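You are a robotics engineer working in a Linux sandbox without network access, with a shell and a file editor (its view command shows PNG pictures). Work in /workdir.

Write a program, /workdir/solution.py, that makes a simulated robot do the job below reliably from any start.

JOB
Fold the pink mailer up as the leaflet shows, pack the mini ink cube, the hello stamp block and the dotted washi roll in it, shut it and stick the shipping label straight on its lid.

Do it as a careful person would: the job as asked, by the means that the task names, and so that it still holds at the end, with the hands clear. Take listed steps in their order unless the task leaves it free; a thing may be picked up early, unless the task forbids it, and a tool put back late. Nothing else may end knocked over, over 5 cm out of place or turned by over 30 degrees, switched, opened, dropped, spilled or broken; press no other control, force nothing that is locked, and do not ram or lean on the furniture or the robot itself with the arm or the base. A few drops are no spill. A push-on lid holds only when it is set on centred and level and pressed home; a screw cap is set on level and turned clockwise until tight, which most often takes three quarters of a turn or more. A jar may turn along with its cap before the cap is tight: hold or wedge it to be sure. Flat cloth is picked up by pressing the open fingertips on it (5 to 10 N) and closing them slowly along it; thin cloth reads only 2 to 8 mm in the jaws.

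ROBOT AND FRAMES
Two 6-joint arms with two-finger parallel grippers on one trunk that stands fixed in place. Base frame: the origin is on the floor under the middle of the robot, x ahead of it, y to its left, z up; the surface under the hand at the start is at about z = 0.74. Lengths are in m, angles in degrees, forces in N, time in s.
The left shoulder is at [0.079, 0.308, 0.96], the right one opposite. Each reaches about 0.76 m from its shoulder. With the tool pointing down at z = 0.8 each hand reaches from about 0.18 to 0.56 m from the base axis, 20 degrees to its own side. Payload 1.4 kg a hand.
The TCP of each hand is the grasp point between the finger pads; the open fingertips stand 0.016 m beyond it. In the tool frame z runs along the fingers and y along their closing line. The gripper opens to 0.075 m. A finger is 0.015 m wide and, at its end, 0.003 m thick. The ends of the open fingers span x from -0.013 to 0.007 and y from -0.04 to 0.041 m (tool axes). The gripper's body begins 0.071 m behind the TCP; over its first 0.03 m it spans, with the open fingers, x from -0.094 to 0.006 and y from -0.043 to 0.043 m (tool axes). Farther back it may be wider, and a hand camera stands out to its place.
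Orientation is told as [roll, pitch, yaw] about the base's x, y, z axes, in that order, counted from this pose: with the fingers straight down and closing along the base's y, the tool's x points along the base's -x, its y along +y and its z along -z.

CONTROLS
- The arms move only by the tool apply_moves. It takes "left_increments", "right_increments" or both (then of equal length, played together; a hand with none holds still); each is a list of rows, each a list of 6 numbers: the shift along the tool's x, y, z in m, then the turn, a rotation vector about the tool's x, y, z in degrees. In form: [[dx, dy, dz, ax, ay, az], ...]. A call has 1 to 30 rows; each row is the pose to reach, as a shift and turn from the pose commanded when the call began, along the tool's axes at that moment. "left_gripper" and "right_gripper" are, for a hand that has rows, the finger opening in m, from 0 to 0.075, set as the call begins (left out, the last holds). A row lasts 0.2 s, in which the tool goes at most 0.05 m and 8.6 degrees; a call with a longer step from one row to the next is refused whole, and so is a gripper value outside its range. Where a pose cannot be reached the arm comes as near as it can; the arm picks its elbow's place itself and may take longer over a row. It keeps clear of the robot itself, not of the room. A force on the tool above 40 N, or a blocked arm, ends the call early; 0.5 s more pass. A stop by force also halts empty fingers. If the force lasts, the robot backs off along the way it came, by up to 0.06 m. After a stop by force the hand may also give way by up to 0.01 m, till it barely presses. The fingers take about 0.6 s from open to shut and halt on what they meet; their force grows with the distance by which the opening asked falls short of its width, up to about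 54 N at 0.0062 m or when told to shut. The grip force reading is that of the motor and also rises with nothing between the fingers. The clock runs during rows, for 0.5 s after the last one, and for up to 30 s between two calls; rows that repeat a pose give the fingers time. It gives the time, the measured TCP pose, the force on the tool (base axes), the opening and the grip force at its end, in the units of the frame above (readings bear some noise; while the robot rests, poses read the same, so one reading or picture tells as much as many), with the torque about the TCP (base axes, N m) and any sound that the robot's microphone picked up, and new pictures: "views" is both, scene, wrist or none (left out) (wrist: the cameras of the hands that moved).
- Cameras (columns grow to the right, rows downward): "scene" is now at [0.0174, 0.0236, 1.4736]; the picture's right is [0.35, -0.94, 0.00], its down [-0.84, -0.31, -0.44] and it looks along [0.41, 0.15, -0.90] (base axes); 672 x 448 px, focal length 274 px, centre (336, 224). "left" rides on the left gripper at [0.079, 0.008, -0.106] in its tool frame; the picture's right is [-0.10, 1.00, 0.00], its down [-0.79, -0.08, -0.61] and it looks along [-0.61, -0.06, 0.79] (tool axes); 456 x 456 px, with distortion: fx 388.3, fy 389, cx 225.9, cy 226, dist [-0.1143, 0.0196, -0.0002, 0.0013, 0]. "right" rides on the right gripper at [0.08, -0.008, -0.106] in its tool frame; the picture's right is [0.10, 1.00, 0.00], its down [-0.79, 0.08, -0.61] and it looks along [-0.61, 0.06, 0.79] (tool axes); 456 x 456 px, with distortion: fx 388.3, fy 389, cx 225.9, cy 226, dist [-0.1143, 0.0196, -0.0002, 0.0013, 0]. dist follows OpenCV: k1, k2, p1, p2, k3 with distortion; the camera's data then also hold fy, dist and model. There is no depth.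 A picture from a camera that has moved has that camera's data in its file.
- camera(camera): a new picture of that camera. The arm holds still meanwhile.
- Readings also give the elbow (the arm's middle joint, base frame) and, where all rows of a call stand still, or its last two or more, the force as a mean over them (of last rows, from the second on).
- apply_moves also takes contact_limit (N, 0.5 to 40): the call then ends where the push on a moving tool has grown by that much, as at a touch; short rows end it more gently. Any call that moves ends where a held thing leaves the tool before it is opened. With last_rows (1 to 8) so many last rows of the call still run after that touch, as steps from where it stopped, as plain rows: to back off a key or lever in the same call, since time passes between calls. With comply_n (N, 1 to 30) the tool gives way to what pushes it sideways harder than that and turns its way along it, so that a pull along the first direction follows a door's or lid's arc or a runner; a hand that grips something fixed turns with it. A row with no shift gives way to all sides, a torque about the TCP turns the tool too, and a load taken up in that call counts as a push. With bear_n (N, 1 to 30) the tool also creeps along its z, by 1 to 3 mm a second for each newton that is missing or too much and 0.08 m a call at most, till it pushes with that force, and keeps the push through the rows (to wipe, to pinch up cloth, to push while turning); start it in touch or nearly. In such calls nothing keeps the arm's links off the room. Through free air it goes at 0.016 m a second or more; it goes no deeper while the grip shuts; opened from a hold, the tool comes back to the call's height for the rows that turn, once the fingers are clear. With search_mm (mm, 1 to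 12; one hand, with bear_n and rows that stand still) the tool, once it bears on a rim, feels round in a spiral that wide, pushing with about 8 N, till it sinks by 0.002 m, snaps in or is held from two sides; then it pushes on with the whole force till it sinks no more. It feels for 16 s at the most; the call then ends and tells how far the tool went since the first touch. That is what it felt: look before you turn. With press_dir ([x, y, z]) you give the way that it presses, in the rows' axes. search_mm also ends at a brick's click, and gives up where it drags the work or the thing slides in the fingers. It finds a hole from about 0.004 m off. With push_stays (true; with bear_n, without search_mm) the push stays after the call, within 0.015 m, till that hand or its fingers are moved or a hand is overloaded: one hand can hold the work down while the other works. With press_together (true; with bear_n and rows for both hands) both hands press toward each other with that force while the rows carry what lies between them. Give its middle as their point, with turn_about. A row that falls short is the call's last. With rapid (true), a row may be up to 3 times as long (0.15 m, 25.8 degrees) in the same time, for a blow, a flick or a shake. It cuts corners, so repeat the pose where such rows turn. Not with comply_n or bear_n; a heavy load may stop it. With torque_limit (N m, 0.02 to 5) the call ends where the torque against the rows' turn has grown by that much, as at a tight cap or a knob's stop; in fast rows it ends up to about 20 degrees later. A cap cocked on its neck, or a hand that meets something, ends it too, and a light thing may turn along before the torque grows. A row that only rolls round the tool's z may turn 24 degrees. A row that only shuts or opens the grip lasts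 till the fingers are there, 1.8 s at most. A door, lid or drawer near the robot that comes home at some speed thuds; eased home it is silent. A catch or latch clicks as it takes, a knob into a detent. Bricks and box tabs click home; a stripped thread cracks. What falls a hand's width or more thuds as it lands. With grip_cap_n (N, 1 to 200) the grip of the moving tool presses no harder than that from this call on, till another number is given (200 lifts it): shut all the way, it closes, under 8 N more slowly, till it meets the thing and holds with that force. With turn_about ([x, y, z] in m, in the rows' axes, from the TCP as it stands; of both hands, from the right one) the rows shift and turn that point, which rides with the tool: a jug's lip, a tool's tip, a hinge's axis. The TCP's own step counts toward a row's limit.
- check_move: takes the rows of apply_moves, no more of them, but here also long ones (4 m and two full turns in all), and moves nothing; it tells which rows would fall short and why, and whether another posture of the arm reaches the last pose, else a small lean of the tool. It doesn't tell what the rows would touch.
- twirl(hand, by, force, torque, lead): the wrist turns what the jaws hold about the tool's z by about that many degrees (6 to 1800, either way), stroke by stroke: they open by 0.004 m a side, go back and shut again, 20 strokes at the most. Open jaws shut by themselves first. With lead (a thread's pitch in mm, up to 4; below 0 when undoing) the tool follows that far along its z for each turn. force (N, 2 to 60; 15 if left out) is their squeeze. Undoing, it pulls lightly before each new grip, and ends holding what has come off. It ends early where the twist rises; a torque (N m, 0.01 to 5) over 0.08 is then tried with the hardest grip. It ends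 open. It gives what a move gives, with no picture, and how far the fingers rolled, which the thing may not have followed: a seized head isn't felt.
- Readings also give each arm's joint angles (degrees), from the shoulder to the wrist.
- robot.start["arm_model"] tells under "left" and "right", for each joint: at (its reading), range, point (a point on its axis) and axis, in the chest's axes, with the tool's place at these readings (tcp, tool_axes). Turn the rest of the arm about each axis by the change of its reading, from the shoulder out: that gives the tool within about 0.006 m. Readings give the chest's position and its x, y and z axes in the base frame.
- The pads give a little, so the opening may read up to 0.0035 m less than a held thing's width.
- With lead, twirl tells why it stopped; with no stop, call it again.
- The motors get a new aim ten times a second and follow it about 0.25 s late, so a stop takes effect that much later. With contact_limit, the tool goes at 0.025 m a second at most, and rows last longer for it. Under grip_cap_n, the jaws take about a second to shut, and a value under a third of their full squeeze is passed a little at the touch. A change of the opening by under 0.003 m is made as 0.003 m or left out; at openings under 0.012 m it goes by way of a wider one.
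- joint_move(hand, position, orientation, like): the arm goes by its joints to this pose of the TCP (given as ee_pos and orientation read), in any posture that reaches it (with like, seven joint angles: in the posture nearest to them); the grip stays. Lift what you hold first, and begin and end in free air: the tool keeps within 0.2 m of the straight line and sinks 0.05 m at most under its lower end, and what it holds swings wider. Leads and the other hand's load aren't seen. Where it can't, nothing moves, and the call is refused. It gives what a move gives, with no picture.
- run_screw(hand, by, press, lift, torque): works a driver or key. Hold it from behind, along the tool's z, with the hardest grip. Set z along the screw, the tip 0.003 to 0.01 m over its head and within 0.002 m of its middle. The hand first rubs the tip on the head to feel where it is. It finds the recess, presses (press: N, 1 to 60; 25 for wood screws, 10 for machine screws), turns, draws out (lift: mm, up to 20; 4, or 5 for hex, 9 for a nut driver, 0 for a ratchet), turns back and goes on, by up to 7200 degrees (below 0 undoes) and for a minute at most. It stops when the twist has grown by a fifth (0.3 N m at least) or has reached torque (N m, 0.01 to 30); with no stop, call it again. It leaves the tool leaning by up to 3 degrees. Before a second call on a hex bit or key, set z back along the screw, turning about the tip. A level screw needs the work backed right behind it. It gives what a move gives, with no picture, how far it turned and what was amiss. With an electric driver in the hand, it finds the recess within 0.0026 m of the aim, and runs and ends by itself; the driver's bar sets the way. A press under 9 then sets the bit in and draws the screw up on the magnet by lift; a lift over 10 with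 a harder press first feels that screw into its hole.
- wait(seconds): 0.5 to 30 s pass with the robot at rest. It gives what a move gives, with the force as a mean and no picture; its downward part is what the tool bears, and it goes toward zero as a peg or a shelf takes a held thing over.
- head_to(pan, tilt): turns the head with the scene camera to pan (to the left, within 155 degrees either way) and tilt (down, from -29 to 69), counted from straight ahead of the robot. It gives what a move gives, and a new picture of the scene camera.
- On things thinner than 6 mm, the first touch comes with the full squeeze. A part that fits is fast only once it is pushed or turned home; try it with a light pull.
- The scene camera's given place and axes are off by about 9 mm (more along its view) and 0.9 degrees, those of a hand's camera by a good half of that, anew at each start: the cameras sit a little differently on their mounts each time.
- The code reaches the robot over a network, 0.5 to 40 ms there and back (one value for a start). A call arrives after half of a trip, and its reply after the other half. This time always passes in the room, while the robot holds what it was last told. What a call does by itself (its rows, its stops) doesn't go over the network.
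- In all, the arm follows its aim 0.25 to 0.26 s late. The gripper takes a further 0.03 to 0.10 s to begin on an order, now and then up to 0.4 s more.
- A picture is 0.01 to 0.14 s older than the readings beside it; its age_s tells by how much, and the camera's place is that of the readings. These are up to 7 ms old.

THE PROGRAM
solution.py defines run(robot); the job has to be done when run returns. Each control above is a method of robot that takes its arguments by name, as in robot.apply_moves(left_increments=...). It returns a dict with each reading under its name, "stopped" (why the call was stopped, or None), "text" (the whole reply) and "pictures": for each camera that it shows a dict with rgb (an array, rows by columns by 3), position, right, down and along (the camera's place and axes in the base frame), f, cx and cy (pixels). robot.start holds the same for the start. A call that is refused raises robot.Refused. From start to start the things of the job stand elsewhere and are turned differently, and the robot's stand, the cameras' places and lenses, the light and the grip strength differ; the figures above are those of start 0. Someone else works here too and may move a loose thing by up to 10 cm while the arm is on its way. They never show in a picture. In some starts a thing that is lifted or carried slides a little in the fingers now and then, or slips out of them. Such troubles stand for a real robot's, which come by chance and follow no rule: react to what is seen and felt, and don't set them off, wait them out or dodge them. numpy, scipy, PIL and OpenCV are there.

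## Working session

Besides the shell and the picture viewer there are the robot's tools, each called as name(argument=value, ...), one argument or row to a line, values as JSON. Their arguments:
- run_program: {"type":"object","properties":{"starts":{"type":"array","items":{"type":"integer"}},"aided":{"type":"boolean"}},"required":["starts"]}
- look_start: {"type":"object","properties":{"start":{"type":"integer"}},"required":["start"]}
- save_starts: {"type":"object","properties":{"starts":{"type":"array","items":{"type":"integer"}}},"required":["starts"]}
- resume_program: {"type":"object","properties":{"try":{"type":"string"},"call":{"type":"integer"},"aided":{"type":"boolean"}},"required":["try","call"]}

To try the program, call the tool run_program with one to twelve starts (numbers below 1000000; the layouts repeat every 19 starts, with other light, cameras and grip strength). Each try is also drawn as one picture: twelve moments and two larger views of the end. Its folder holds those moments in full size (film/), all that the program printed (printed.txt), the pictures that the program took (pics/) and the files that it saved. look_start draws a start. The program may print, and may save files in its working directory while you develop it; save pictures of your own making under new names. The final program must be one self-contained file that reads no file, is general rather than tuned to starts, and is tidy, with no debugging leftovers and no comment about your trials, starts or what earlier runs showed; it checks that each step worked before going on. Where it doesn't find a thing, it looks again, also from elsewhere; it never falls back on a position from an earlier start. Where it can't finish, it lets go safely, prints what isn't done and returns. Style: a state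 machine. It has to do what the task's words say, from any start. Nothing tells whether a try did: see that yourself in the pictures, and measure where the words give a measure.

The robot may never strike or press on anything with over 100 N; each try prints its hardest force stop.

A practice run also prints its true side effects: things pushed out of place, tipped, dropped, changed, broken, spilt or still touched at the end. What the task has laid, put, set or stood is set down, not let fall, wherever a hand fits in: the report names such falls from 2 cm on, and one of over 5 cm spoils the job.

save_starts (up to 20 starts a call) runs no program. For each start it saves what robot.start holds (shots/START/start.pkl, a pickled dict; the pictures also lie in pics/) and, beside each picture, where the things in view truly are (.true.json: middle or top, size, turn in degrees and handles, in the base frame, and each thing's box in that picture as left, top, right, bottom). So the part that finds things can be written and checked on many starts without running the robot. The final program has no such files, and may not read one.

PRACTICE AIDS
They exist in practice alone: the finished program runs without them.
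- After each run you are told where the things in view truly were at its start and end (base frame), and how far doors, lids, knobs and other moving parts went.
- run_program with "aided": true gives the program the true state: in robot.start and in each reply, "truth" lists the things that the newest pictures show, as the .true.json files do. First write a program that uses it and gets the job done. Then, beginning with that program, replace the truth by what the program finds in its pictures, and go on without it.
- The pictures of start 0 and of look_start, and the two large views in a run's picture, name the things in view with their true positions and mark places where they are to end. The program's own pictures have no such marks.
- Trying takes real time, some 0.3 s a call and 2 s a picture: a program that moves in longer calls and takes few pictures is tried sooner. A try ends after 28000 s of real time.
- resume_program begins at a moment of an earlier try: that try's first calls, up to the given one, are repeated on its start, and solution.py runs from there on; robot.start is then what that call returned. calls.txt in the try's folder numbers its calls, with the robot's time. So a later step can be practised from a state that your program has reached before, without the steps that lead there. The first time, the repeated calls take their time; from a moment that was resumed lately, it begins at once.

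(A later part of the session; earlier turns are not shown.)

```bash
cd /workdir && W=150 V="travel|settle" dev/lg 105.181 657 723 | cut -c1-150; grep -n "def fold_wing" -B32 -A32 src/58_strokes.py
```

```text
[657] look s box [361.8 -93.1  -8.3] T365,-94,-9 agr 0.95 324 front=90(89) back=90 lid=-1 lo=90(89) lt=81(80) li=98 lfe=90 lbe=90 lw=1(0) ro=90(90) rt
[657] find purple s [387.7 -94.  -44.9] (array([391., -95.,  11.]), -144.0, 0)
[657] find purple s [386.3 -93.6 -60.2] (array([391., -95.,  11.]), -144.0, 0)
[657] find teal s [348.1 -66.9  -9.9] (array([351., -68.,  12.]), 171.0, 0)
[657] find teal s [346.9 -66.5  -9.9] (array([351., -68.,  12.]), 171.0, 0)
[657] find tan s [ 341.9 -128.5   -7.7] (array([ 344., -129.,   12.]), -9.0, 0)
[657] find tan s [ 340.7 -128.1   -7.4] (array([ 344., -129.,   12.]), -9.0, 0)
== 657 wing left f0 t=896.3
[662] look rs box [361.2 -93.1  -8.4] T365,-94,-9 agr 0.97 6/263 front=90(89) back=90(89) lid=-1(1) flap=-0(1) lo=90(89) lt=81(80) li=98 lfe=90(89) lb
[663] hold_front_wall r[-54 -42 34] e[-2 -1.4 -2.9] F[-0 -2 3] g35.6/0 W5/2 
[667] pinch r[-51 -40 36] e[0.7 0.8 -0.9] F[-0 -2 2] g2.8/32 W4/3 front:90 ri:99 :T365,-94,-9 z1 t0 teal:352,-68,12,171 tan:345,-129,13,-9 purple:392,
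[668] pinch_wall r[-51 -40 36] e[0.7 0.1 -0.9] F[-0 -1 -12] g2.8/33 W5/13 lo:90 :T365,-94,-9 tan:345,-130,12,-9 purple:391,-96,11,-144
[671] look ls box [361.6 -93.4  -8.1] T365,-94,-9 agr 0.95 86/231 front=90(90) back=90(89) lid=-1(1) lo=90(90) lt=81(80) li=98 lfe=90 lbe=90 ro=90(90)
[672] bend_far l[74 102 101] e[1.1 -0.9 0 ] F[-0 1 0] g0.0/40 W9/12 
[673] bend_far l[36 108 99] e[-3.8 -1.1 -0.8] F[-2 -0 0] g0.0/40 W10/15 front:91 lbe:90 lw:18 rbe:90 :T364,-94,-9 z2 t1 teal:351,-68,13,171 t1 tan:345
[674] bend_far l[11 100 90] e[-6.8 2.1 -7.1] F[-0 -2 1] g0.0/40 W8/15 lw:41
[675] bend_far l[11 99 91] e[-6.9 1.6 -6.5] F[0 -2 2] g0.0/40 W4/15 lw:42 purple:391,-96,13,-144 t1
[676] bend_far l[12 99 91] e[-5.7 1.3 -6.3] F[1 -2 3] g0.0/40 W5/14 lw:43 :T364,-94,-9 z1 t1
[677] bend_far l[12 75 93] e[-2 1.9 -8.4] F[1 -1 3] g0.0/39 W6/15 front:90 lfe:90 lbe:89 lw:79 :T365,-95,-9 z1 t1 teal:353,-69,13,171 t1 tan:345,-130,
[678] bend_far l[13 73 96] e[-1 -0.2 -6.1] F[0 -0 4] g0.0/40 W5/14 lw:82 teal:352,-69,12,171 t1
[679] bend_far l[18 56 96] e[-3.2 1.8 -7.1] F[1 -0 3] g0.0/40 W6/11 back:86 lid:-9 lw:107 :T365,-95,-9 z1 t0 teal:352,-69,12,171 tan:345,-131,13,-10 p
[680] bend_far l[19 55 98] e[-1.5 0.6 -5.1] F[1 -0 4] g0.0/40 W6/13 back:87 lid:-11 lw:108 :T365,-96,-9 z1 t0
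[681] bend_far l[49 31 124] e[12.9 -8.4 20.6] F[1 0 -0] g0.0/40 W6/13 back:89 lo:89 lw:55 rbe:89 :T365,-96,-9 tan:345,-131,12,-10 purple:392,-97,11,-1
[682] bend_far l[45 37 112] e[8.2 -3 8.5] F[-1 1 1] g0.0/40 W1/13 
[683] bend_far l[38 43 102] e[1.9 3.1 -1.4] F[-0 0 -0] g0.0/40 W2/13 
[685] bend_far l[48 142 112] e[-6.1 -7 0.9] F[1 2 0] g0.0/40 W7/13 lw:28 tan:345,-131,12,-9
[688] look lrs box [362.  -95.5  -9. ] T365,-96,-9 agr 0.83 92/14/226 front=90(90) back=90(89) lid=-2 flap=-1 lo=90(89) lt=81(80) li=98 lfe=90 lbe=90(
!! wing: a wing does not stay folded
== 688 wing left f1 t=947.3
[689] back_off l[42 144 109] e[-2.5 -0.4 -3 ] F[1 1 1] g0.0/40 W2/14 lo:90
[690] back_off l[24 155 134] e[-26.8 -27.8 -7.2] F[5 9 5] g0.0/39 W9/14 lid:-1 lo:89
[691] let_go r[-52 -38 36] e[0.1 0.5 -1.2] F[-0 -2 2] g2.8/32 W10/1 :T365,-96,-9 z1 t0 tan:345,-131,13,-9 purple:392,-97,12,-145
[692] let_go r[-52 -38 36] e[0.1 0.5 -1.3] F[-0 -2 3] g29.7/0 W9/2 :T365,-96,-9 tan:345,-131,12,-9 purple:392,-97,11,-145
[693] let_go r[-52 -39 81] e[0.6 -0.1 -1.2] F[-0 -1 1] g29.7/0 W10/4 
[694] back_off r[-51 -39 81] e[0.5 0.2 -0.3] F[-0 -1 1] g29.7/0 W10/4 
[700] look rs box [361.9 -94.8  -8.7] T365,-96,-9 agr 0.96 5/266 front=90(90) back=90(89) lid=-3(-1) flap=-1(1) lo=90(89) lt=81(80) li=98 lfe=90 lbe=9
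[701] hold_front_wall r[-54 -42 34] e[-2.6 -1.9 -2.7] F[-0 -1 2] g33.6/0 W4/2 lfe:89
[705] pinch r[-53 -42 35] e[-1.4 -1.5 -2.1] F[-0 -0 1] g2.8/33 W3/1 lfe:90 :T364,-96,-9 z1 t0 teal:352,-69,12,170 tan:344,-131,13,-10 purple:391,-97,1
[706] pinch_wall r[-53 -43 35] e[-1.6 -2 -1.8] F[-0 0 -14] g2.8/32 W4/13 :T364,-96,-9 teal:351,-69,12,170 tan:344,-131,12,-10 purple:391,-97,11,-145
[709] look ls box [361.  -95.4  -8.9] T364,-96,-9 agr 0.94 88/240 front=90(90) back=90(89) lid=-3(-1) flap=-1 lo=90(89) lt=81(80) li=98 lfe=90 lbe=90 
[710] bend_far l[58 108 103] e[-1.2 -0.5 1.3] F[0 0 -0] g0.0/42 W5/13 back:91 lo:90
[711] bend_far l[11 100 93] e[-13.2 -4.7 -4.1] F[0 0 1] g0.0/41 W9/12 back:88 lw:44
[712] bend_far l[11 100 93] e[-12.8 -4.1 -4.4] F[1 1 2] g0.0/41 W2/13 
[713] bend_far l[12 101 94] e[-11.4 -3.4 -3.5] F[2 1 2] g0.0/41 W2/12 
[714] bend_far l[11 82 95] e[-2.9 0.1 -6 ] F[1 -0 2] g0.0/42 W7/12 back:89 lw:69 :T365,-97,-10 z1 t0 teal:352,-70,12,170 tan:344,-131,13,-10 purple:39
[715] bend_far l[18 60 93] e[-2 4.7 -9.9] F[0 0 3] g0.0/42 W6/12 lw:104 :T365,-97,-10 tan:344,-131,12,-10 purple:391,-98,11,-145
[716] bend_far l[19 58 97] e[-1 2.8 -6.2] F[1 -0 3] g0.0/42 W6/12 lid:-11 lw:105 :T365,-97,-10 z1 t0 tan:344,-132,13,-10 purple:391,-98,12,-145
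[717] bend_far l[48 35 121] e[11.6 -4.8 18.1] F[2 -1 -1] g0.0/41 W5/12 lid:0 lo:89 lw:54 :T365,-98,-10 tan:345,-132,12,-10 purple:392,-99,11,-145
[718] bend_far l[41 39 108] e[4.7 -0.5 5.1] F[1 -0 -0] g0.0/42 W4/13 back:90
[720] bend_far l[49 143 114] e[-4.8 -6.2 2.1] F[1 1 0] g0.0/42 W12/12 back:89 lw:28 teal:351,-70,12,170 tan:344,-132,12,-10 purple:391,-99,11,-145
[723] look lrs box [361.3 -96.8  -9.5] T365,-98,-10 agr 0.85 99/15/223 front=90(90) back=90(89) lid=-3 flap=-1 lo=90(89) lt=81(80) li=98 lfe=90 lbe=90
!! wing: a wing does not stay folded
== 723 wing left f2 t=997.1
142-            extra -= np.clip(hand.miss() / 10, -1, 1)
143-        extra /= 2
144-    followed = norm(hand.miss()) < 14
145-    hand.dwell(8)
146-    hand.go(*map(pose, range(140, 9, -10)), shifted(pose(0), way_in), speed=80)
147-    require(followed, "the card did not follow the finger")
148-
149-
150-def tuck_back_ear(hand, end):
151-    back = hand.tracker.angles["back"]
152-
153-    def pose(ear):
154-        lean, towards, height, sag = between(
155-            ear, (0, 42, 83, 10, 0), (22, 48, 84, 10, 0), (45, 50, 85, 12, 0), (68, 55, 90, 17, 0), (85, 60, 102, 22, 0),
156-            (92, 54, 135, 27, 0), (105, 45, 155, 27, 0), (130, 45, 164, 26, 6), (160, 45, 173, 25, 8))
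157-        point = on("left back ear", (HALF_DEPTH + height, EAR_HINGE + 38, -6), back=back - sag, left_back_ear=ear)
158-        return stance(point, 170, (lean, towards))
159-
160-    bend_far(hand, pose, lambda ear: (*(-1.2 * polar(ear)), 0), hand.angle("back ear") - 12, end, (0, 35, 30))
161-
162-
163-def tuck_front_ear(hand, end):
164-    def pose(ear):
165-        camera_side, lean, towards, height = between(
166-            ear, (-20, 98, 36, 108, 12), (60, 106, 42, 110, 12), (85, 108, 43, 104, 14), (120, 94, 46, 90, 16),
167-            (160, 88, 50, 76, 20))
168-        point = (-HALF_DEPTH - height, EAR_HINGE + 38, -3 - 4 * abs(sin(ear)))
169-        return stance(on("left front ear", point, front=89, left_front_ear=ear), camera_side, (lean, towards))
170-
171-    bend_far(hand, pose, lambda ear: (*(1.2 * polar(-ear)), 0), hand.angle("front ear") - 2, end, (0, 25, 40))
172-
173-
174:def fold_wing(hand):
175-    def pose(wing):
176-        lean, towards = between(wing, (0, 52, 82), (50, 56, 84), (90, 58, 105), (120, 58, 135), (160, 58, 165))
177-        sway = np.interp(wing, (0, 20, 50, 90, 160), (0, 12, 10, 0, -5.5))  # of the lid, which gives way
178-        point = on("left wing", (LID_HINGE + 47, WING_HINGE + 37, -6), back=90, lid=sway, left_wing=wing)
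179-        return stance(point, 170, (lean, towards))
180-
181-    def push(wing):
182-        return *(-np.interp(wing, (0, 15, 60, 90), (0, 2.7, 2.7, 2.2)) * polar(wing)), 0
183-
184-    bend_far(hand, pose, push, hand.angle("wing") - 5, 160, (-5, 40, 10))
185-
186-
187-def at_flat_ear(angle, radius=47, up=0, tilt=-2):
188-    return stance((-72, EAR_HINGE + radius * cos(angle), radius * sin(angle) + up), 180, (tilt, 90), at=(0, -1.8, 0))
189-
190-
191-def pry_front_ear(hand, force):
192-    hand.approach(at_flat_ear(0, 56, 30))
193-    hand.go(at_flat_ear(0, 55, 10))
194-    hand.go(at_flat_ear(0, 54, 1), speed=40)
195-    hand.go(at_flat_ear(0, 50), speed=20, push=(0, -1, -2.5))
196-    hand.go(at_flat_ear(0), push=(0, -force, -2.5))
197-    angles = range(10, 71, 10)
198-    pushes = [(0, *(0.5 * polar(a + 90) - np.interp(a, (30, 70), (force, 2)) * polar(a))) for a in angles]
199-    hand.stroke(map(at_flat_ear, angles), pushes, 42)
200-    hand.go(at_flat_ear(60, 60), at_flat_ear(30, 62))
201-
202-
203-def stand_front_ear(hand):
204-    hand.go(*(at_flat_ear(*spot, tilt=15) for spot in ((5, 52), (5, 42), (25, 34))),
205-            *(at_flat_ear(angle, 32, tilt=10) for angle in range(45, 151, 15)), push=(0, -0.5, 0))
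206-    hand.dwell(8)
```

```bash
cd /workdir && dev/py dev/ft.py 105.199 424 purple 2>&1 | tail -1; sed -n 128,146p src/58_strokes.py; for s in 186 191; do n=$(grep -m1 -oE "^== [0-9]+ wing left" runs/105_start$s/log.txt | cut -d' ' -f2); G=bend_far dev/lg 105.$s $n $((n+32)) | sed -E 's/ (teal|tan|purple):.*//; s/ g0.*W[0-9/]+//; s/bend_far//' | head -12; done
```

```text
AttributeError: 'Item' object has no attribute 'spot'. Did you mean: 'spots'?
    hand.by(16, 0, 0)
    hand.by(0, 110, 0)


def bend_far(hand, pose, push, start, end, way_in):
    """Leads a small panel from one angle to another, harder where it lags, holds it there and lets it spring back."""
    hand.approach(shifted(pose(start - 20), way_in))
    hand.go(shifted(pose(start - 20), 18 * EY), pose(start - 20))
    angles, extra = np.linspace(start - 10, end, int((end - start) / 10) + 2), np.zeros(3)
    for stage in np.array_split(angles, len(angles) // 4 + 1):
        for part in (stage, stage[-1:], stage[-1:]):
            hand.go(*map(pose, part), push=[push(angle) + extra for angle in part])
            if norm(hand.miss()) < 7.5:
                break
            extra -= np.clip(hand.miss() / 10, -1, 1)
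        extra /= 2
    followed = norm(hand.miss()) < 14
    hand.dwell(8)
    hand.go(*map(pose, range(140, 9, -10)), shifted(pose(0), way_in), speed=80)
[718]  l[72 103 102] e[-0.8 0.5 0.1] F[0 0 0] back:90
[719]  l[37 110 99] e[-2.3 0.2 -0.6] F[-2 -0 0] front:91 lo:90 lbe:90 lw:16 rbe:90 :T358,-59,-1 z2 t2
[720]  l[15 96 97] e[-2.3 -2 0.2] F[-1 -1 0] lw:54
[721]  l[18 74 102] e[3.2 0.1 0.2] F[-0 -1 1] front:90 lw:90 :T358,-59,-1 z1 t1
[722]  l[22 57 101] e[0.8 3.2 -2.2] F[1 -2 0] back:89 lid:-3 lbe:89 lw:120 :T358,-60,-1
[723]  l[41 37 108] e[4.4 -2.4 4.7] F[1 -0 0] lid:-5 lo:89 lw:160 rbe:89
[725]  l[54 149 110] e[0.2 0.3 -1 ] F[-0 -0 0] lw:95
[510]  l[71 103 98] e[-2.3 -0 -3.8] F[0 1 1] back:87 lo:90
[511]  l[36 108 102] e[-3.4 -1.4 1.4] F[-2 -1 -0] front:91 lbe:90 lw:16 rbe:90 :T362,3,-1 z2 t1
[512]  l[15 95 99] e[-2.7 -2.7 1.7] F[-1 -1 0] lw:56 :T362,3,-1 z2 t2
[513]  l[14 72 103] e[-0.2 -1.7 1.3] F[0 -1 0] front:90 back:92 lid:1 lw:93 :T362,3,-1 z1 t0
[514]  l[23 55 104] e[2.1 0.8 1.2] F[1 -1 0] back:89 lid:-3 lbe:89 lw:125 rbe:89 :T362,3,-1
[515]  l[40 38 108] e[3.4 -1.6 5.3] F[2 -1 -1] back:88 lid:-5 lo:89 lw:159
[517]  l[53 150 112] e[-0.7 1.5 0.9] F[0 -1 -1] back:89 lid:-2 lo:90 lw:95
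```

```bash
cd /workdir && sed -i 's/sp=th.spot(/sp=th.spots(/' dev/ft.py && dev/py dev/ft.py 105.199 424 purple; dev/py - <<'E'
import sys; sys.path.insert(0,'dev')
from mv import *
import builtins; P=builtins.print
np.set_printoptions(precision=0,suppress=True,linewidth=200)
for r,a,b in (('105.181',669,690),('105.186',718,725)):
  for m in moves(rundir(r)):
    if a<=m[0]<=b and m[2]=='left' and m[0] not in (675,676,678,680,682):
        arm=unplain(m[3]); P(m[0],'goal',arm.goal,'cmd',solve_arm('left',arm.command)[0],'read',m[4])
E
W=260 G="  call" dev/lg 105.181 657 700
```

```text
spot [array([427.4, 296.7,  11.3])] True [436.6 297.3  -9.1]
669 goal [15. 60. 54. 67. 37. -2.] cmd [15. 61. 53. 68. 36. -2.] read [16. 59. 54. 69. 37. -2.]
672 goal [20. 62. 53. 61. 37.  5.] cmd [20. 62. 52. 60. 37.  6.] read [20. 61. 53. 59. 36.  6.]
673 goal [20. 52. 73. 50. 35.  6.] cmd [20. 51. 74. 52. 34.  6.] read [20. 52. 73. 50. 35.  6.]
674 goal [21. 43. 91. 29. 34. 12.] cmd [22. 42. 92. 30. 32. 13.] read [21. 44. 92. 30. 33. 12.]
677 goal [ 28.  27. 122. -16.  50.  28.] cmd [ 28.  26. 121. -20.  50.  29.] read [ 28.  28. 122. -16.  51.  28.]
679 goal [ 41.  20. 131. -30.  85.  27.] cmd [ 42.  19. 129. -34.  85.  27.] read [ 42.  21. 131. -30.  86.  27.]
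681 goal [ 53.  25. 121. -21. 113.  23.] cmd [ 53.  25. 119. -24. 114.  23.] read [ 53.  25. 120. -25. 114.  23.]
683 goal [ 53.  25. 121. -21. 113.  23.] cmd [ 53.  26. 120. -19. 114.  23.] read [ 53.  26. 120. -19. 114.  23.]
685 goal [15. 55. 62. 64. 36. -3.] cmd [14. 56. 62. 64. 37. -3.] read [16. 55. 63. 63. 36. -3.]
689 goal [16. 55. 64. 63. 36. -3.] cmd [16. 54. 64. 63. 36. -3.] read [16. 55. 64. 63. 36. -3.]
690 goal [ 11.  56.  55.  77.  37. -10.] cmd [ 11.  57.  54.  77.  37. -11.] read [ 15.  57.  56.  79.  37. -10.]
718 goal [15. 48. 79. 45. 36.  8.] cmd [15. 48. 79. 45. 37.  9.] read [15. 48. 79. 46. 36.  8.]
719 goal [15. 41. 94. 37. 35.  9.] cmd [16. 40. 95. 39. 33. 10.] read [15. 41. 93. 38. 35.  9.]
720 goal [ 16.  34. 109.  17.  34.  17.] cmd [ 18.  33. 110.  18.  33.  17.] read [ 17.  34. 109.  17.  33.  17.]
721 goal [ 25.  19. 134. -24.  53.  31.] cmd [ 25.  19. 135. -25.  53.  32.] read [ 25.  20. 134. -24.  53.  31.]
722 goal [ 41.  14. 140. -32.  90.  30.] cmd [ 41.  15. 139. -34.  90.  29.] read [ 41.  14. 140. -33.  90.  29.]
723 goal [ 52.  20. 128. -20. 118.  27.] cmd [ 52.  21. 127. -21. 119.  27.] read [ 52.  20. 127. -21. 118.  27.]
725 goal [ 9. 43. 86. 51. 36. -0.] cmd [ 9. 43. 85. 51. 36. -1.] read [ 9. 43. 86. 51. 36. -0.]
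```

```bash
cd /workdir && wc -l src/*.py && sed -n 1,260p src/58_strokes.py
```

```text
   234 src/10_geometry.py
   123 src/20_mailer.py
   193 src/30_vision.py
   117 src/35_things.py
   251 src/40_tracker.py
   243 src/50_motion.py
   275 src/55_hand.py
   430 src/58_strokes.py
   692 src/60_job.py
  2558 total
# ---------------------------------------------------------------------------------------------
# Holding the mailer still

def hold_floor(hand):
    press_on(hand, "floor", [stance((0, 42, CARD), 90, (35, 90), at=(6, 0, 0))], 56, 24)


def hold_side_wall(hand):
    press_on(hand, "side wall", [stance((-10, 110, CARD), side, (36, side), at=(6, 0, 0)) for side in (100, 90, 110)], 40, 26)


def hold_side_flap(hand):
    press_on(hand, "side flap", [stance((-12, 172, CARD), side, (38, side), at=(6, 0, 0)) for side in range(105, 131, 5)], 30, 18)


def hold_wall_top(hand):
    press_on(hand, "wall top", [stance((10, 79, 56.5), 190, (31, 90))], 0, 17, inward=0.15)


def hold_label(hand):
    spot = (LABEL_PLACE + 26 * EX) * (1, SIDE[hand.name], 1)
    poses = [stance(spot, camera_side, (lean, towards), at=(6, 0, 0))
             for camera_side, lean, towards in lattice((90, 112, 135), (15, 28, 40, 47), (90, 72, 58, 45))]
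    press_on(hand, "label", poses, 0, 11)


def press_on(hand, part, poses, gap, force, inward=0.0):
    if hand.holds != part:
        pose = hand.roomiest(poses, gap, force)
        hand.approach(shifted(pose, 22 * EZ), gap)
        hand.go(shifted(pose, 8 * EZ), speed=40)
        hand.settle()
        hand.holds = part
        for push in (2, force):
            hand.go(pose, speed=20, push=-push * vec(0, inward, 1))
        require(norm(hand.miss() / (24, 24, 11)) < 1, f"the fingers do not stay on the {part}")


def on_front_wall(z):
    return stance((-HALF_DEPTH, 45, z), 90, (42, 90), at=(6, 0, 0))


def hold_front_wall(hand):
    if hand.holds != "pinch":
        hand.approach(on_front_wall(80), 34)
        hand.go(on_front_wall(33))
        hand.settle()
        pinch_wall(hand)


def slide_tray(hand, goal):
    """Takes the tray along by the wall that is held."""
    hand.go(hand.here())
    hand.body.move(hand.name, goal @ inverse(hand.tracker.box) @ hand.body.goal(hand.name), speed=30)
    hand.tracker.put_box(*plan_of(goal), 10, 8)
    hand.let_go()
    hand.room.look([hand.name])


def pinch_wall(hand):
    hand.holds = "pinch"
    hand.pinch(30)
    require(0.5 < hand.gap() < 9, "the front wall is not in the fingers")
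    hand.go(hand.here(), push=-14 * EZ)


# ---------------------------------------------------------------------------------------------
# Folding. A crease keeps a good half of its greatest bend, so most are bent well past their place.
# Card that lies flat is first raised by friction, with a fingertip pressed against its edge.

def polar(angle):
    return vec(cos(angle), sin(angle))


def pry_lid(hand, force):
    """Raises the lid and the back wall a little by the tuck flap's side edge."""
    def pose(angle, out=0, up=0):
        point = (HALF_DEPTH + 163 * cos(angle), 67.4 + out, 163 * sin(angle) + up)
        return stance(point, 180, (max(25, angle), 180), (6, 90), at=(6, 30, 0))

    def push(angle, inward, onward):
        return -onward * sin(angle), -inward, onward * cos(angle)

    hand.approach(pose(0, 8, 20), 60)
    hand.go(pose(0, 7, 1), speed=40)
    hand.go(pose(0, 3), speed=20, push=push(0, 1, -2.5))
    hand.go(pose(0), push=push(0, force, -2.5))
    up, down = range(4, 49, 4), range(44, 19, -4)
    hand.go(*map(pose, up), push=[push(angle, force, 1) for angle in up])
    hand.dwell(1.5)
    hand.go(*map(pose, down), pose(20, 10), push=[push(angle, force * (angle - 20) / 28, 0) for angle in down])
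    hand.go(pose(20, 20, 40))


def behind_lid(angle, radius=168, off=0):
    lean, depth, towards, y = between(angle, (8, 56, 9, 117, 52), (22, 56, 9, 130, 38), (35, 56, 8, 128, 38),
                                      (60, 55, 5, 102, 38), (85, 54, 1, 88, 38), (125, 40, 0, 86, 40))
    return stance(on("lid", (HALF_DEPTH + radius, y, -depth - off), back=angle), 180, (lean, towards), at=(6, 0, 0))


def lift_lid(hand, top):
    """Slips the shut fingers under the raised tuck flap and swings the back wall up to an angle.
    Returns the angle from which they did."""
    start = max(8.0, hand.tracker.angles["back"] - 8)
    hand.approach(shifted(behind_lid(start), vec(0, 84 - behind_lid(start)[1, 3], 6)))
    hand.go(shifted(hand.here(), vec(0, -10, -6)), behind_lid(start))
    angles = np.linspace(start, top, 12)
    hand.stroke(map(behind_lid, angles), [(-0.7 * sin(angle), -0.8, 0.7 * cos(angle)) for angle in angles], 70)
    return start


def swing_lid(hand, top):
    """Bends the back wall to an angle and lets it spring back."""
    start = lift_lid(hand, top)
    hand.go(*map(behind_lid, np.linspace(top, max(start, top / 3), 6)), speed=90)
    hand.by(0, 50, 10)


def bend_back_wall_over(hand, top, force):
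    def near_crease(angle):
        return behind_lid(angle, 44, max(0, 140 - angle) / 2)

    lift_lid(hand, 135)
    hand.go(near_crease(135))
    hand.stroke(map(near_crease, (135, 142, top, top)), [(-2.2, 0, 0), (-3.3, 0, -2), *[force * vec(-0.5, 0, -0.65)] * 2], 20)
    hand.dwell(8)
    hand.go(*map(near_crease, range(140, 109, -10)))
    hand.by(16, 0, 0)
    hand.by(0, 110, 0)


def bend_far(hand, pose, push, start, end, way_in):
    """Leads a small panel from one angle to another, harder where it lags, holds it there and lets it spring back."""
    hand.approach(shifted(pose(start - 20), way_in))
    hand.go(shifted(pose(start - 20), 18 * EY), pose(start - 20))
    angles, extra = np.linspace(start - 10, end, int((end - start) / 10) + 2), np.zeros(3)
    for stage in np.array_split(angles, len(angles) // 4 + 1):
        for part in (stage, stage[-1:], stage[-1:]):
            hand.go(*map(pose, part), push=[push(angle) + extra for angle in part])
            if norm(hand.miss()) < 7.5:
                break
            extra -= np.clip(hand.miss() / 10, -1, 1)
        extra /= 2
    followed = norm(hand.miss()) < 14
    hand.dwell(8)
    hand.go(*map(pose, range(140, 9, -10)), shifted(pose(0), way_in), speed=80)
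    require(followed, "the card did not follow the finger")


def tuck_back_ear(hand, end):
    back = hand.tracker.angles["back"]

    def pose(ear):
        lean, towards, height, sag = between(
            ear, (0, 42, 83, 10, 0), (22, 48, 84, 10, 0), (45, 50, 85, 12, 0), (68, 55, 90, 17, 0), (85, 60, 102, 22, 0),
            (92, 54, 135, 27, 0), (105, 45, 155, 27, 0), (130, 45, 164, 26, 6), (160, 45, 173, 25, 8))
        point = on("left back ear", (HALF_DEPTH + height, EAR_HINGE + 38, -6), back=back - sag, left_back_ear=ear)
        return stance(point, 170, (lean, towards))

    bend_far(hand, pose, lambda ear: (*(-1.2 * polar(ear)), 0), hand.angle("back ear") - 12, end, (0, 35, 30))


def tuck_front_ear(hand, end):
    def pose(ear):
        camera_side, lean, towards, height = between(
            ear, (-20, 98, 36, 108, 12), (60, 106, 42, 110, 12), (85, 108, 43, 104, 14), (120, 94, 46, 90, 16),
            (160, 88, 50, 76, 20))
        point = (-HALF_DEPTH - height, EAR_HINGE + 38, -3 - 4 * abs(sin(ear)))
        return stance(on("left front ear", point, front=89, left_front_ear=ear), camera_side, (lean, towards))

    bend_far(hand, pose, lambda ear: (*(1.2 * polar(-ear)), 0), hand.angle("front ear") - 2, end, (0, 25, 40))


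def fold_wing(hand):
    def pose(wing):
        lean, towards = between(wing, (0, 52, 82), (50, 56, 84), (90, 58, 105), (120, 58, 135), (160, 58, 165))
        sway = np.interp(wing, (0, 20, 50, 90, 160), (0, 12, 10, 0, -5.5))  # of the lid, which gives way
        point = on("left wing", (LID_HINGE + 47, WING_HINGE + 37, -6), back=90, lid=sway, left_wing=wing)
        return stance(point, 170, (lean, towards))

    def push(wing):
        return *(-np.interp(wing, (0, 15, 60, 90), (0, 2.7, 2.7, 2.2)) * polar(wing)), 0

    bend_far(hand, pose, push, hand.angle("wing") - 5, 160, (-5, 40, 10))


def at_flat_ear(angle, radius=47, up=0, tilt=-2):
    return stance((-72, EAR_HINGE + radius * cos(angle), radius * sin(angle) + up), 180, (tilt, 90), at=(0, -1.8, 0))


def pry_front_ear(hand, force):
    hand.approach(at_flat_ear(0, 56, 30))
    hand.go(at_flat_ear(0, 55, 10))
    hand.go(at_flat_ear(0, 54, 1), speed=40)
    hand.go(at_flat_ear(0, 50), speed=20, push=(0, -1, -2.5))
    hand.go(at_flat_ear(0), push=(0, -force, -2.5))
    angles = range(10, 71, 10)
    pushes = [(0, *(0.5 * polar(a + 90) - np.interp(a, (30, 70), (force, 2)) * polar(a))) for a in angles]
    hand.stroke(map(at_flat_ear, angles), pushes, 42)
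    hand.go(at_flat_ear(60, 60), at_flat_ear(30, 62))


def stand_front_ear(hand):
    hand.go(*(at_flat_ear(*spot, tilt=15) for spot in ((5, 52), (5, 42), (25, 34))),
            *(at_flat_ear(angle, 32, tilt=10) for angle in range(45, 151, 15)), push=(0, -0.5, 0))
    hand.dwell(8)
    hand.go(*(at_flat_ear(angle, 32, tilt=10) for angle in range(135, 59, -15)))
    hand.by(0, 5, 35)


def lift_front_wall(hand):
    """Bends the front wall up, using its standing ear as a handle."""
    def pose(front, up=0):
        point = on("left front ear", (-82, 120, CARD / 2), front=front, left_front_ear=90)
        return stance(point + up * EZ, 180, (front / 4, 0), at=(0, 0, -6))

    start = hand.tracker.angles["front"]
    hand.approach(pose(start, 30), 34)
    hand.go(pose(start))
    hand.settle()
    hand.holds = "pinch"
    for force in (4, 3, 5, 2, 4):  # the ear has to swivel between the pads, and a light grip comes out unevenly
        if hand.gap() < 10:
            hand.body.grip(hand.name, 16)
        hand.pinch(force)
        if 4.5 < hand.body.reply[hand.name + "_grasp_force"] < 11:
            break
    angles = np.linspace(start + 3, 92, 18)
    hand.stroke(map(pose, angles), [5 * vec(sin(angle + 42), 0, cos(angle + 42)) for angle in angles], 30)
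    hand.dwell(3)
    hand.stroke(map(pose, (82, 72, 62)), np.zeros((3, 3)), 40)
    hand.let_go()


def raise_front_wall(hand):
    """Pushes the half raised front wall upright with one finger and takes hold of it."""
    def pose(front):
        x, y, z = on("front", (-104.3, 45, 0), front=front)
        return stance((x, y, max(z - 20, 6)), 90, (42, 90), at=(6, -28, 0))

    angles = np.linspace(hand.tracker.angles["front"], 90, 8)
    hand.approach(shifted(pose(angles[0]), vec(-9, 0, 45)), 56)
    hand.go(shifted(pose(angles[0]), vec(-9, 0, 0)))
    hand.stroke(map(pose, angles), [(3, 0, 2 * cos(angle)) for angle in angles], 40)
    hand.go(shifted(on_front_wall(22), vec(16, 0, 9)), gap=32, push=(2, 0, 0), speed=25)
    hand.go(shifted(on_front_wall(22), vec(4, 0, 8)), gap=10, speed=25)
    hand.go(on_front_wall(22), speed=30)
    pinch_wall(hand)


def on_side_flap(outer, top, inner, reach):
    """y and z of a point on the back of the side flap's last panel."""
    return (vec(HALF_WIDTH, CARD / 2) + WALL * polar(outer) + (INNER_HINGE - TOP_HINGE) * polar(outer + top)
            + reach * polar(outer + top + inner) + 1.8 * polar(outer + top + inner - 90))


def at_side_flap(spot, tilt=-2, gap=0):
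    """The fingertip that is nearer the middle at (y, z)."""
    lean = np.interp(spot[0], (120, 165), (22, 0))
    return stance((-28, *spot), 180, (lean, 180), (tilt, 90), at=(6, -gap / 2 - 1, 0))
```

```bash
cd /workdir && cat src/55_hand.py
```

```text
# ---------------------------------------------------------------------------------------------
# Keeping clear of the room

FEEDER = ((-16, 106), (-60, 60), (0, 74))  # in the label's frame
LEAFLET_FOOT, LEAFLET_SLOPE = 235.0, 0.535  # it leans back behind the mat
BOOTH_WALLS = 578.0  # to either side of the mat's middle


class Room:
    """Where things are, and whether an arm can go among them."""

    def __init__(self, body):
        self.body, self.tracker = body, body.tracker
        self.mat = None
        self.load = None  # the hand that holds an item, the item, and the pose in which it was taken
        self.label = Thing("shipping label", "white", (75, 50, 75), 180, ground=["black"])
        self.items = [Item("washi roll", "purple", (41, 41, 17), 15, (23, 6), 45),
                      Item("ink cube", "teal", (42, 42, 18), 90, (-20, 28), 26),
                      Item("stamp block", "tan", (52, 34, 19), 180, (-15, -33), 28)]
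        self.fixed, self.parked = None, {}

    def find_mat(self):
        view = self.body.view("scene")
        self.mat = find_mat(view, self.tracker.evidence(view, "green"))
        self.furnish()
        return view

    def furnish(self):
        """Takes note of the walls, the leaflet and whatever else stands behind the mat, and of the label's feeder."""
        leaflet = [(LEAFLET_FOOT + LEAFLET_SLOPE * (z + 9) + x, y, z) for x, y, z in lattice((0, 2), (-215, 215), (0, 258))]
        walls = [lattice((-700, 460), side * (BOOTH_WALLS + vec(0, 1)), (0, 520)) for side in (1, -1)]
        lumps = [place(self.mat, lump) for lump in (leaflet, lattice((280, 282), (-520, 520), (0, 110)), *walls)]
        if self.label.pose is not None:
            lumps.append(place(self.label.pose, lattice(*FEEDER)))
        self.fixed = skin(lumps + [lattice(*BASE_PLATE)], 16)
        for hand in HANDS:
            poses = [stance((270, y * SIDE[hand], 200), 180) for y in range(450, 200, -15)]
            self.parked[hand] = next((pose for pose in poses if self.allows(
                hand, [pose, shifted(pose, 20 * SIDE[hand] * EY)], OPEN, self.fixed, 25)), poses[-1])

    def other_arm(self, hand):
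        other = OTHER[hand]
        return skin(arm_lumps(other, self.body.chain(other, self.body.joints(other)), self.body.gap(other)), 20)

    def obstacles(self, hand, but=None):
        """Points on everything except one thing and the hand's own arm."""
        things = [thing.points() for thing in (*self.items, self.label) if thing.pose is not None and thing is not but]
        return np.vstack([self.fixed, card_points(self.tracker.panels()), self.other_arm(hand), *things])

    def room_at(self, hand, joints, gap, points, enough=-np.inf):
        """The least clearance from the points and the mat over a list of joint angles, as far as it is enough."""
        least, corners = np.inf, hand_shape(hand, round(gap))[2]
        for q in joints:
            chain = self.body.chain(hand, q)
            least = min(least, clearance(hand, chain, gap, points), place(chain.pose, corners)[:, 2].min() + 3)
            if least < enough:
                break
        return least

    def allows(self, hand, poses, gap, points, margin=5.0):
        """Whether the hand reaches the poses and keeps a margin from the points there."""
        if min(solve_arm(hand, pose)[1] for pose in poses) < 0:
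            return False
        joints, spare = zip(*(self.body.joints_for(hand, pose) for pose in poses))
        return min(spare) > 4 and self.room_at(hand, joints, gap, points, margin) >= margin

    def travel(self, hand, pose, gap):
        """Takes a free hand to a pose by the first of several ways that keeps clear of everything."""
        start, points = self.body.goal(hand), self.obstacles(hand)
        ways = [[start, pose]]
        detours = ((20, 0), (60, 0), (20, 60), (60, 60), (110, 0), (110, 70), (40, 140), (110, 140), (180, 70))
        for level, (rise, aside) in itertools.product(sorted((start[2, 3], pose[2, 3]), reverse=True), detours):
            first, last = (shifted(end, vec(0, aside * SIDE[hand], max(level + rise - end[2, 3], 0))) for end in (start, pose))
            ways += [[start, last, pose], [start, first, pose], [start, first, last, pose]]
        ways += [[start, shifted(start, 50 * EZ), self.parked[hand], shifted(pose, vec(0, aside * SIDE[hand], 70)), pose]
                 for aside in (0, 70)]
        ends = [self.body.joints_for(hand, end)[0] for end in (start, pose)]
        wanted, best, chosen = min(14.0, self.room_at(hand, ends, gap, points)) - 2, -np.inf, None
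        for way in itertools.takewhile(lambda _: best < wanted, ways):
            joints, spare = zip(*(self.body.joints_for(hand, stop) for stop in way))
            if min(spare[1:]) >= 1:
                path = np.vstack([np.linspace(a, b, int(np.abs((a - b) * (2, 2, 2, 1, 1, 0.7)).max() / 4) + 3)[1:]
                                  for a, b in zip(joints, joints[1:])])
                room = self.room_at(hand, path, gap, points, best)
                if room > best:
                    best, chosen = room, way
        require(best > min(wanted, 4) - 3, f"the {hand} hand finds no free way")
        for stop in chosen[1:]:
            self.body.swing({hand: stop}, {hand: gap})

    def park(self, hand):
        self.travel(hand, self.parked[hand], OPEN)

    def vantage(self, hand, target, camera_side, lean, towards, distance):
        """Brings a hand's camera to look at a point, if there is room for that. Returns the picture or None."""
        rotation = stance(target, SIDE[hand] * camera_side, (lean, SIDE[hand] * towards))
        pose = rotation @ frame(-place(CAMERA_MOUNT[hand], distance * EZ))
        if not self.allows(hand, [pose], OPEN, self.obstacles(hand), 24):
            return None
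        self.travel(hand, pose, OPEN)
        return self.body.view(hand)

    def sees(self, thing, view):
        if view is None or not thing.find(view, self.tracker.robot_mask(view), self.mat):
            return False
        if PANELS["floor"].covers(place(inverse(self.tracker.box), [thing.pose[:3, 3]]))[0]:
            thing.find(view, self.tracker.robot_mask(view), self.mat, CARD)
        return True

    def search(self, thing):
        """Finds a thing with the scene camera, or else by looking over the mat with the hands' cameras."""
        view = self.body.view("scene")
        if self.sees(thing, view):
            return
        for hand in HANDS:
            self.park(hand)
        view = self.body.view("scene")
        if self.sees(thing, view):
            return
        spots = place(self.mat, lattice((-130, 10, 150), (-320, -160, 0, 160, 320), [thing.height]))
        hidden = view.read(cv2.blur(1 - view.tinted("green") - view.tinted("pink"), (45, 45)), spots)
        for spot in spots[np.argsort(-hidden)]:
            hand = "left" if spot[1] > 0 else "right"
            home = SIDE[hand] * atan2(*(SHOULDER[hand] - spot)[1::-1])
            bearings = [(home + side, -18, home + side) for side in (0, -90, 60)] + [(home, 12, home), (90, 30, -40), (90, 25, 0)]
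            views = (self.vantage(hand, spot, *bearing, 270) for bearing in bearings)
            if self.sees(thing, next((view for view in views if view), None)):
                return
        raise Trouble(f"the {thing.name} is nowhere to be seen")

    def look(self, hands=HANDS, bent=None):
        """Fits the mailer to new pictures. bent gives the likely angles of the creases that were just worked."""
        tracker = self.tracker
        views = [self.body.view(name) for name in (*hands, "scene")]
        tracker.loosen(4, 2.5)
        for crease, angle in (bent or {}).items():
            tracker.expect(crease, angle, 6)
        state, cover = tracker.state, tracker.cover
        for reach, twist in ((0, 0), (30, 20), (130, 60), (130, 180)):
            tracker.state, tracker.cover = state.copy(), cover.copy()
            if reach:
                tracker.aim(views[-1])
                tracker.find_box(views[-1], plan_of(tracker.box), reach, twist)
                if "back" not in tracker.locked:
                    tracker.find_angle(views, "back")
            for crease in bent or {}:
                tracker.find_angle(views, crease)
            if reach or tracker.misfit(views[-1]) < 0.08:
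                tracker.update(views)
                if tracker.agreement() > 0.55:
                    return views
        tracker.state, tracker.cover = state, cover
        raise Trouble("the mailer does not look as expected")


class Hand:
    """A hand at work on the mailer. Poses and pushes are told in the mailer's frame as for the left hand;
    the right hand mirrors them."""

    def __init__(self, name, room):
        self.name, self.room, self.body, self.tracker = name, room, room.body, room.tracker
        self.mirror = np.diag([1.0, SIDE[name], 1.0, 1.0])
        self.holds, self.at_work = None, False

    def axes(self):
        return (self.tracker.box @ self.mirror)[:3, :3]

    def world(self, pose):
        return self.tracker.box @ self.mirror @ pose @ self.mirror

    def local(self, pose):
        return self.mirror @ inverse(self.tracker.box) @ pose @ self.mirror

    def here(self):
        return self.local(self.body.goal(self.name))

    def miss(self):
        """By how much the fingertips are off where they were sent."""
        return (self.local(self.body.pose(self.name)) - self.here())[:3, 3]

    def gap(self):
        return self.body.gap(self.name)

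    def angle(self, crease):
        return self.tracker.angles[f"{self.name} {crease}"]

    def expect(self, angles):
        for crease, angle in angles.items():
            self.tracker.expect(f"{self.name} {crease}", angle, 4)

    def roomiest(self, poses, gap, force):
        """The pose for pressing down in which the hand is clearest of its limits, the room and the other arm.
        The robot also keeps the pose that is asked for, which lies deeper, well away from its base."""
        name, other, body = self.name, OTHER[self.name], self.body
        points, base = np.vstack([self.room.fixed, self.room.other_arm(name)]), skin([lattice(*BASE_PLATE)], 16)
        other_chain = body.chain(other, body.joints(other))

        def room(pose):
            q, spare = body.joints_for(name, self.world(pose))
            asked = Chain(name, q + give_for(name, q, -force * EZ))
            upper_arm = skin(arm_lumps(name, asked, gap)[-1:], 20)
            return min(spare, clearance(name, body.chain(name, q), gap, points), clearance(name, asked, gap, base) - 13,
                       clearance(other, other_chain, body.gap(other), upper_arm))

        return max(poses, key=room)

    def travel(self, pose, gap=0):
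        self.let_go()
        self.room.travel(self.name, self.world(pose), gap)
        self.at_work = False

    def park(self):
        self.travel(self.local(self.room.parked[self.name]), OPEN)

    def approach(self, pose, gap=0):
        """Goes to a pose near the mailer and looks from there; follows if the mailer has been moved."""
        for _ in range(3):
            self.travel(pose, gap)
            self.room.look([self.name])
            if apart(self.here(), pose)[0] < 8:
                return
        raise Trouble("the mailer does not stay in its place")

    def go(self, *poses, push=(0, 0, 0), **options):
        self.at_work = True
        self.body.move(self.name, *map(self.world, poses), push=np.array(push, float) @ self.axes().T, **options)

    def by(self, *shift, **options):
        self.go(shifted(self.here(), vec(*shift)), **options)

    def stroke(self, poses, pushes, speed=60.0, **options):
        """Goes through poses, each with its own push."""
        last, was = self.here(), self.body.arms[self.name].push @ self.axes()
        rows, forces = [], []
        for pose, push in zip(poses, np.array(pushes, float)):
            steps = in_steps({self.name: [last, pose]}, speed * ROW_TIME, 6)[self.name]
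            rows += steps
            forces += list(np.linspace(was, push, len(steps) + 1)[1:])
            last, was = pose, push
        self.go(*rows, push=forces, speed=1.5 * speed, **options)

    def settle(self):
        self.body.settle(self.name)

    def pinch(self, force, **options):
        self.body.grip(self.name, 0, grip_cap_n=force, **options)

    def dwell(self, seconds):
        self.body.note(self.body.robot.wait(seconds=seconds))

    def let_go(self):
        """Ends a hold and lifts the hand off."""
        if self.holds:
            pinching, self.holds = self.holds == "pinch", None
            self.go(self.here())
            if pinching:
                self.go(self.here(), gap=30, grip_cap_n=200)
            self.by(0, 0, 45 if pinching else 20)
            self.body.arms[self.name].in_step = False

    def back_off(self):
        """Draws the hand out from wherever a failed step has left it."""
        caught = self.at_work and not self.holds
        self.let_go()
        self.at_work, here = False, self.body.pose(self.name)
        self.body.move(self.name, here)
        if caught or norm(card_points(self.tracker.panels()) - here[:3, 3]).min() < 25:
            self.body.move(self.name, here @ frame(-48 * EZ), speed=40)
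        self.body.arms[self.name].in_step = False

    def stand_by(self):
        """Waits beside the mailer, with the camera on it."""
        self.travel(stance((0, 225, 125), 90, (20, 90)), OPEN)
```

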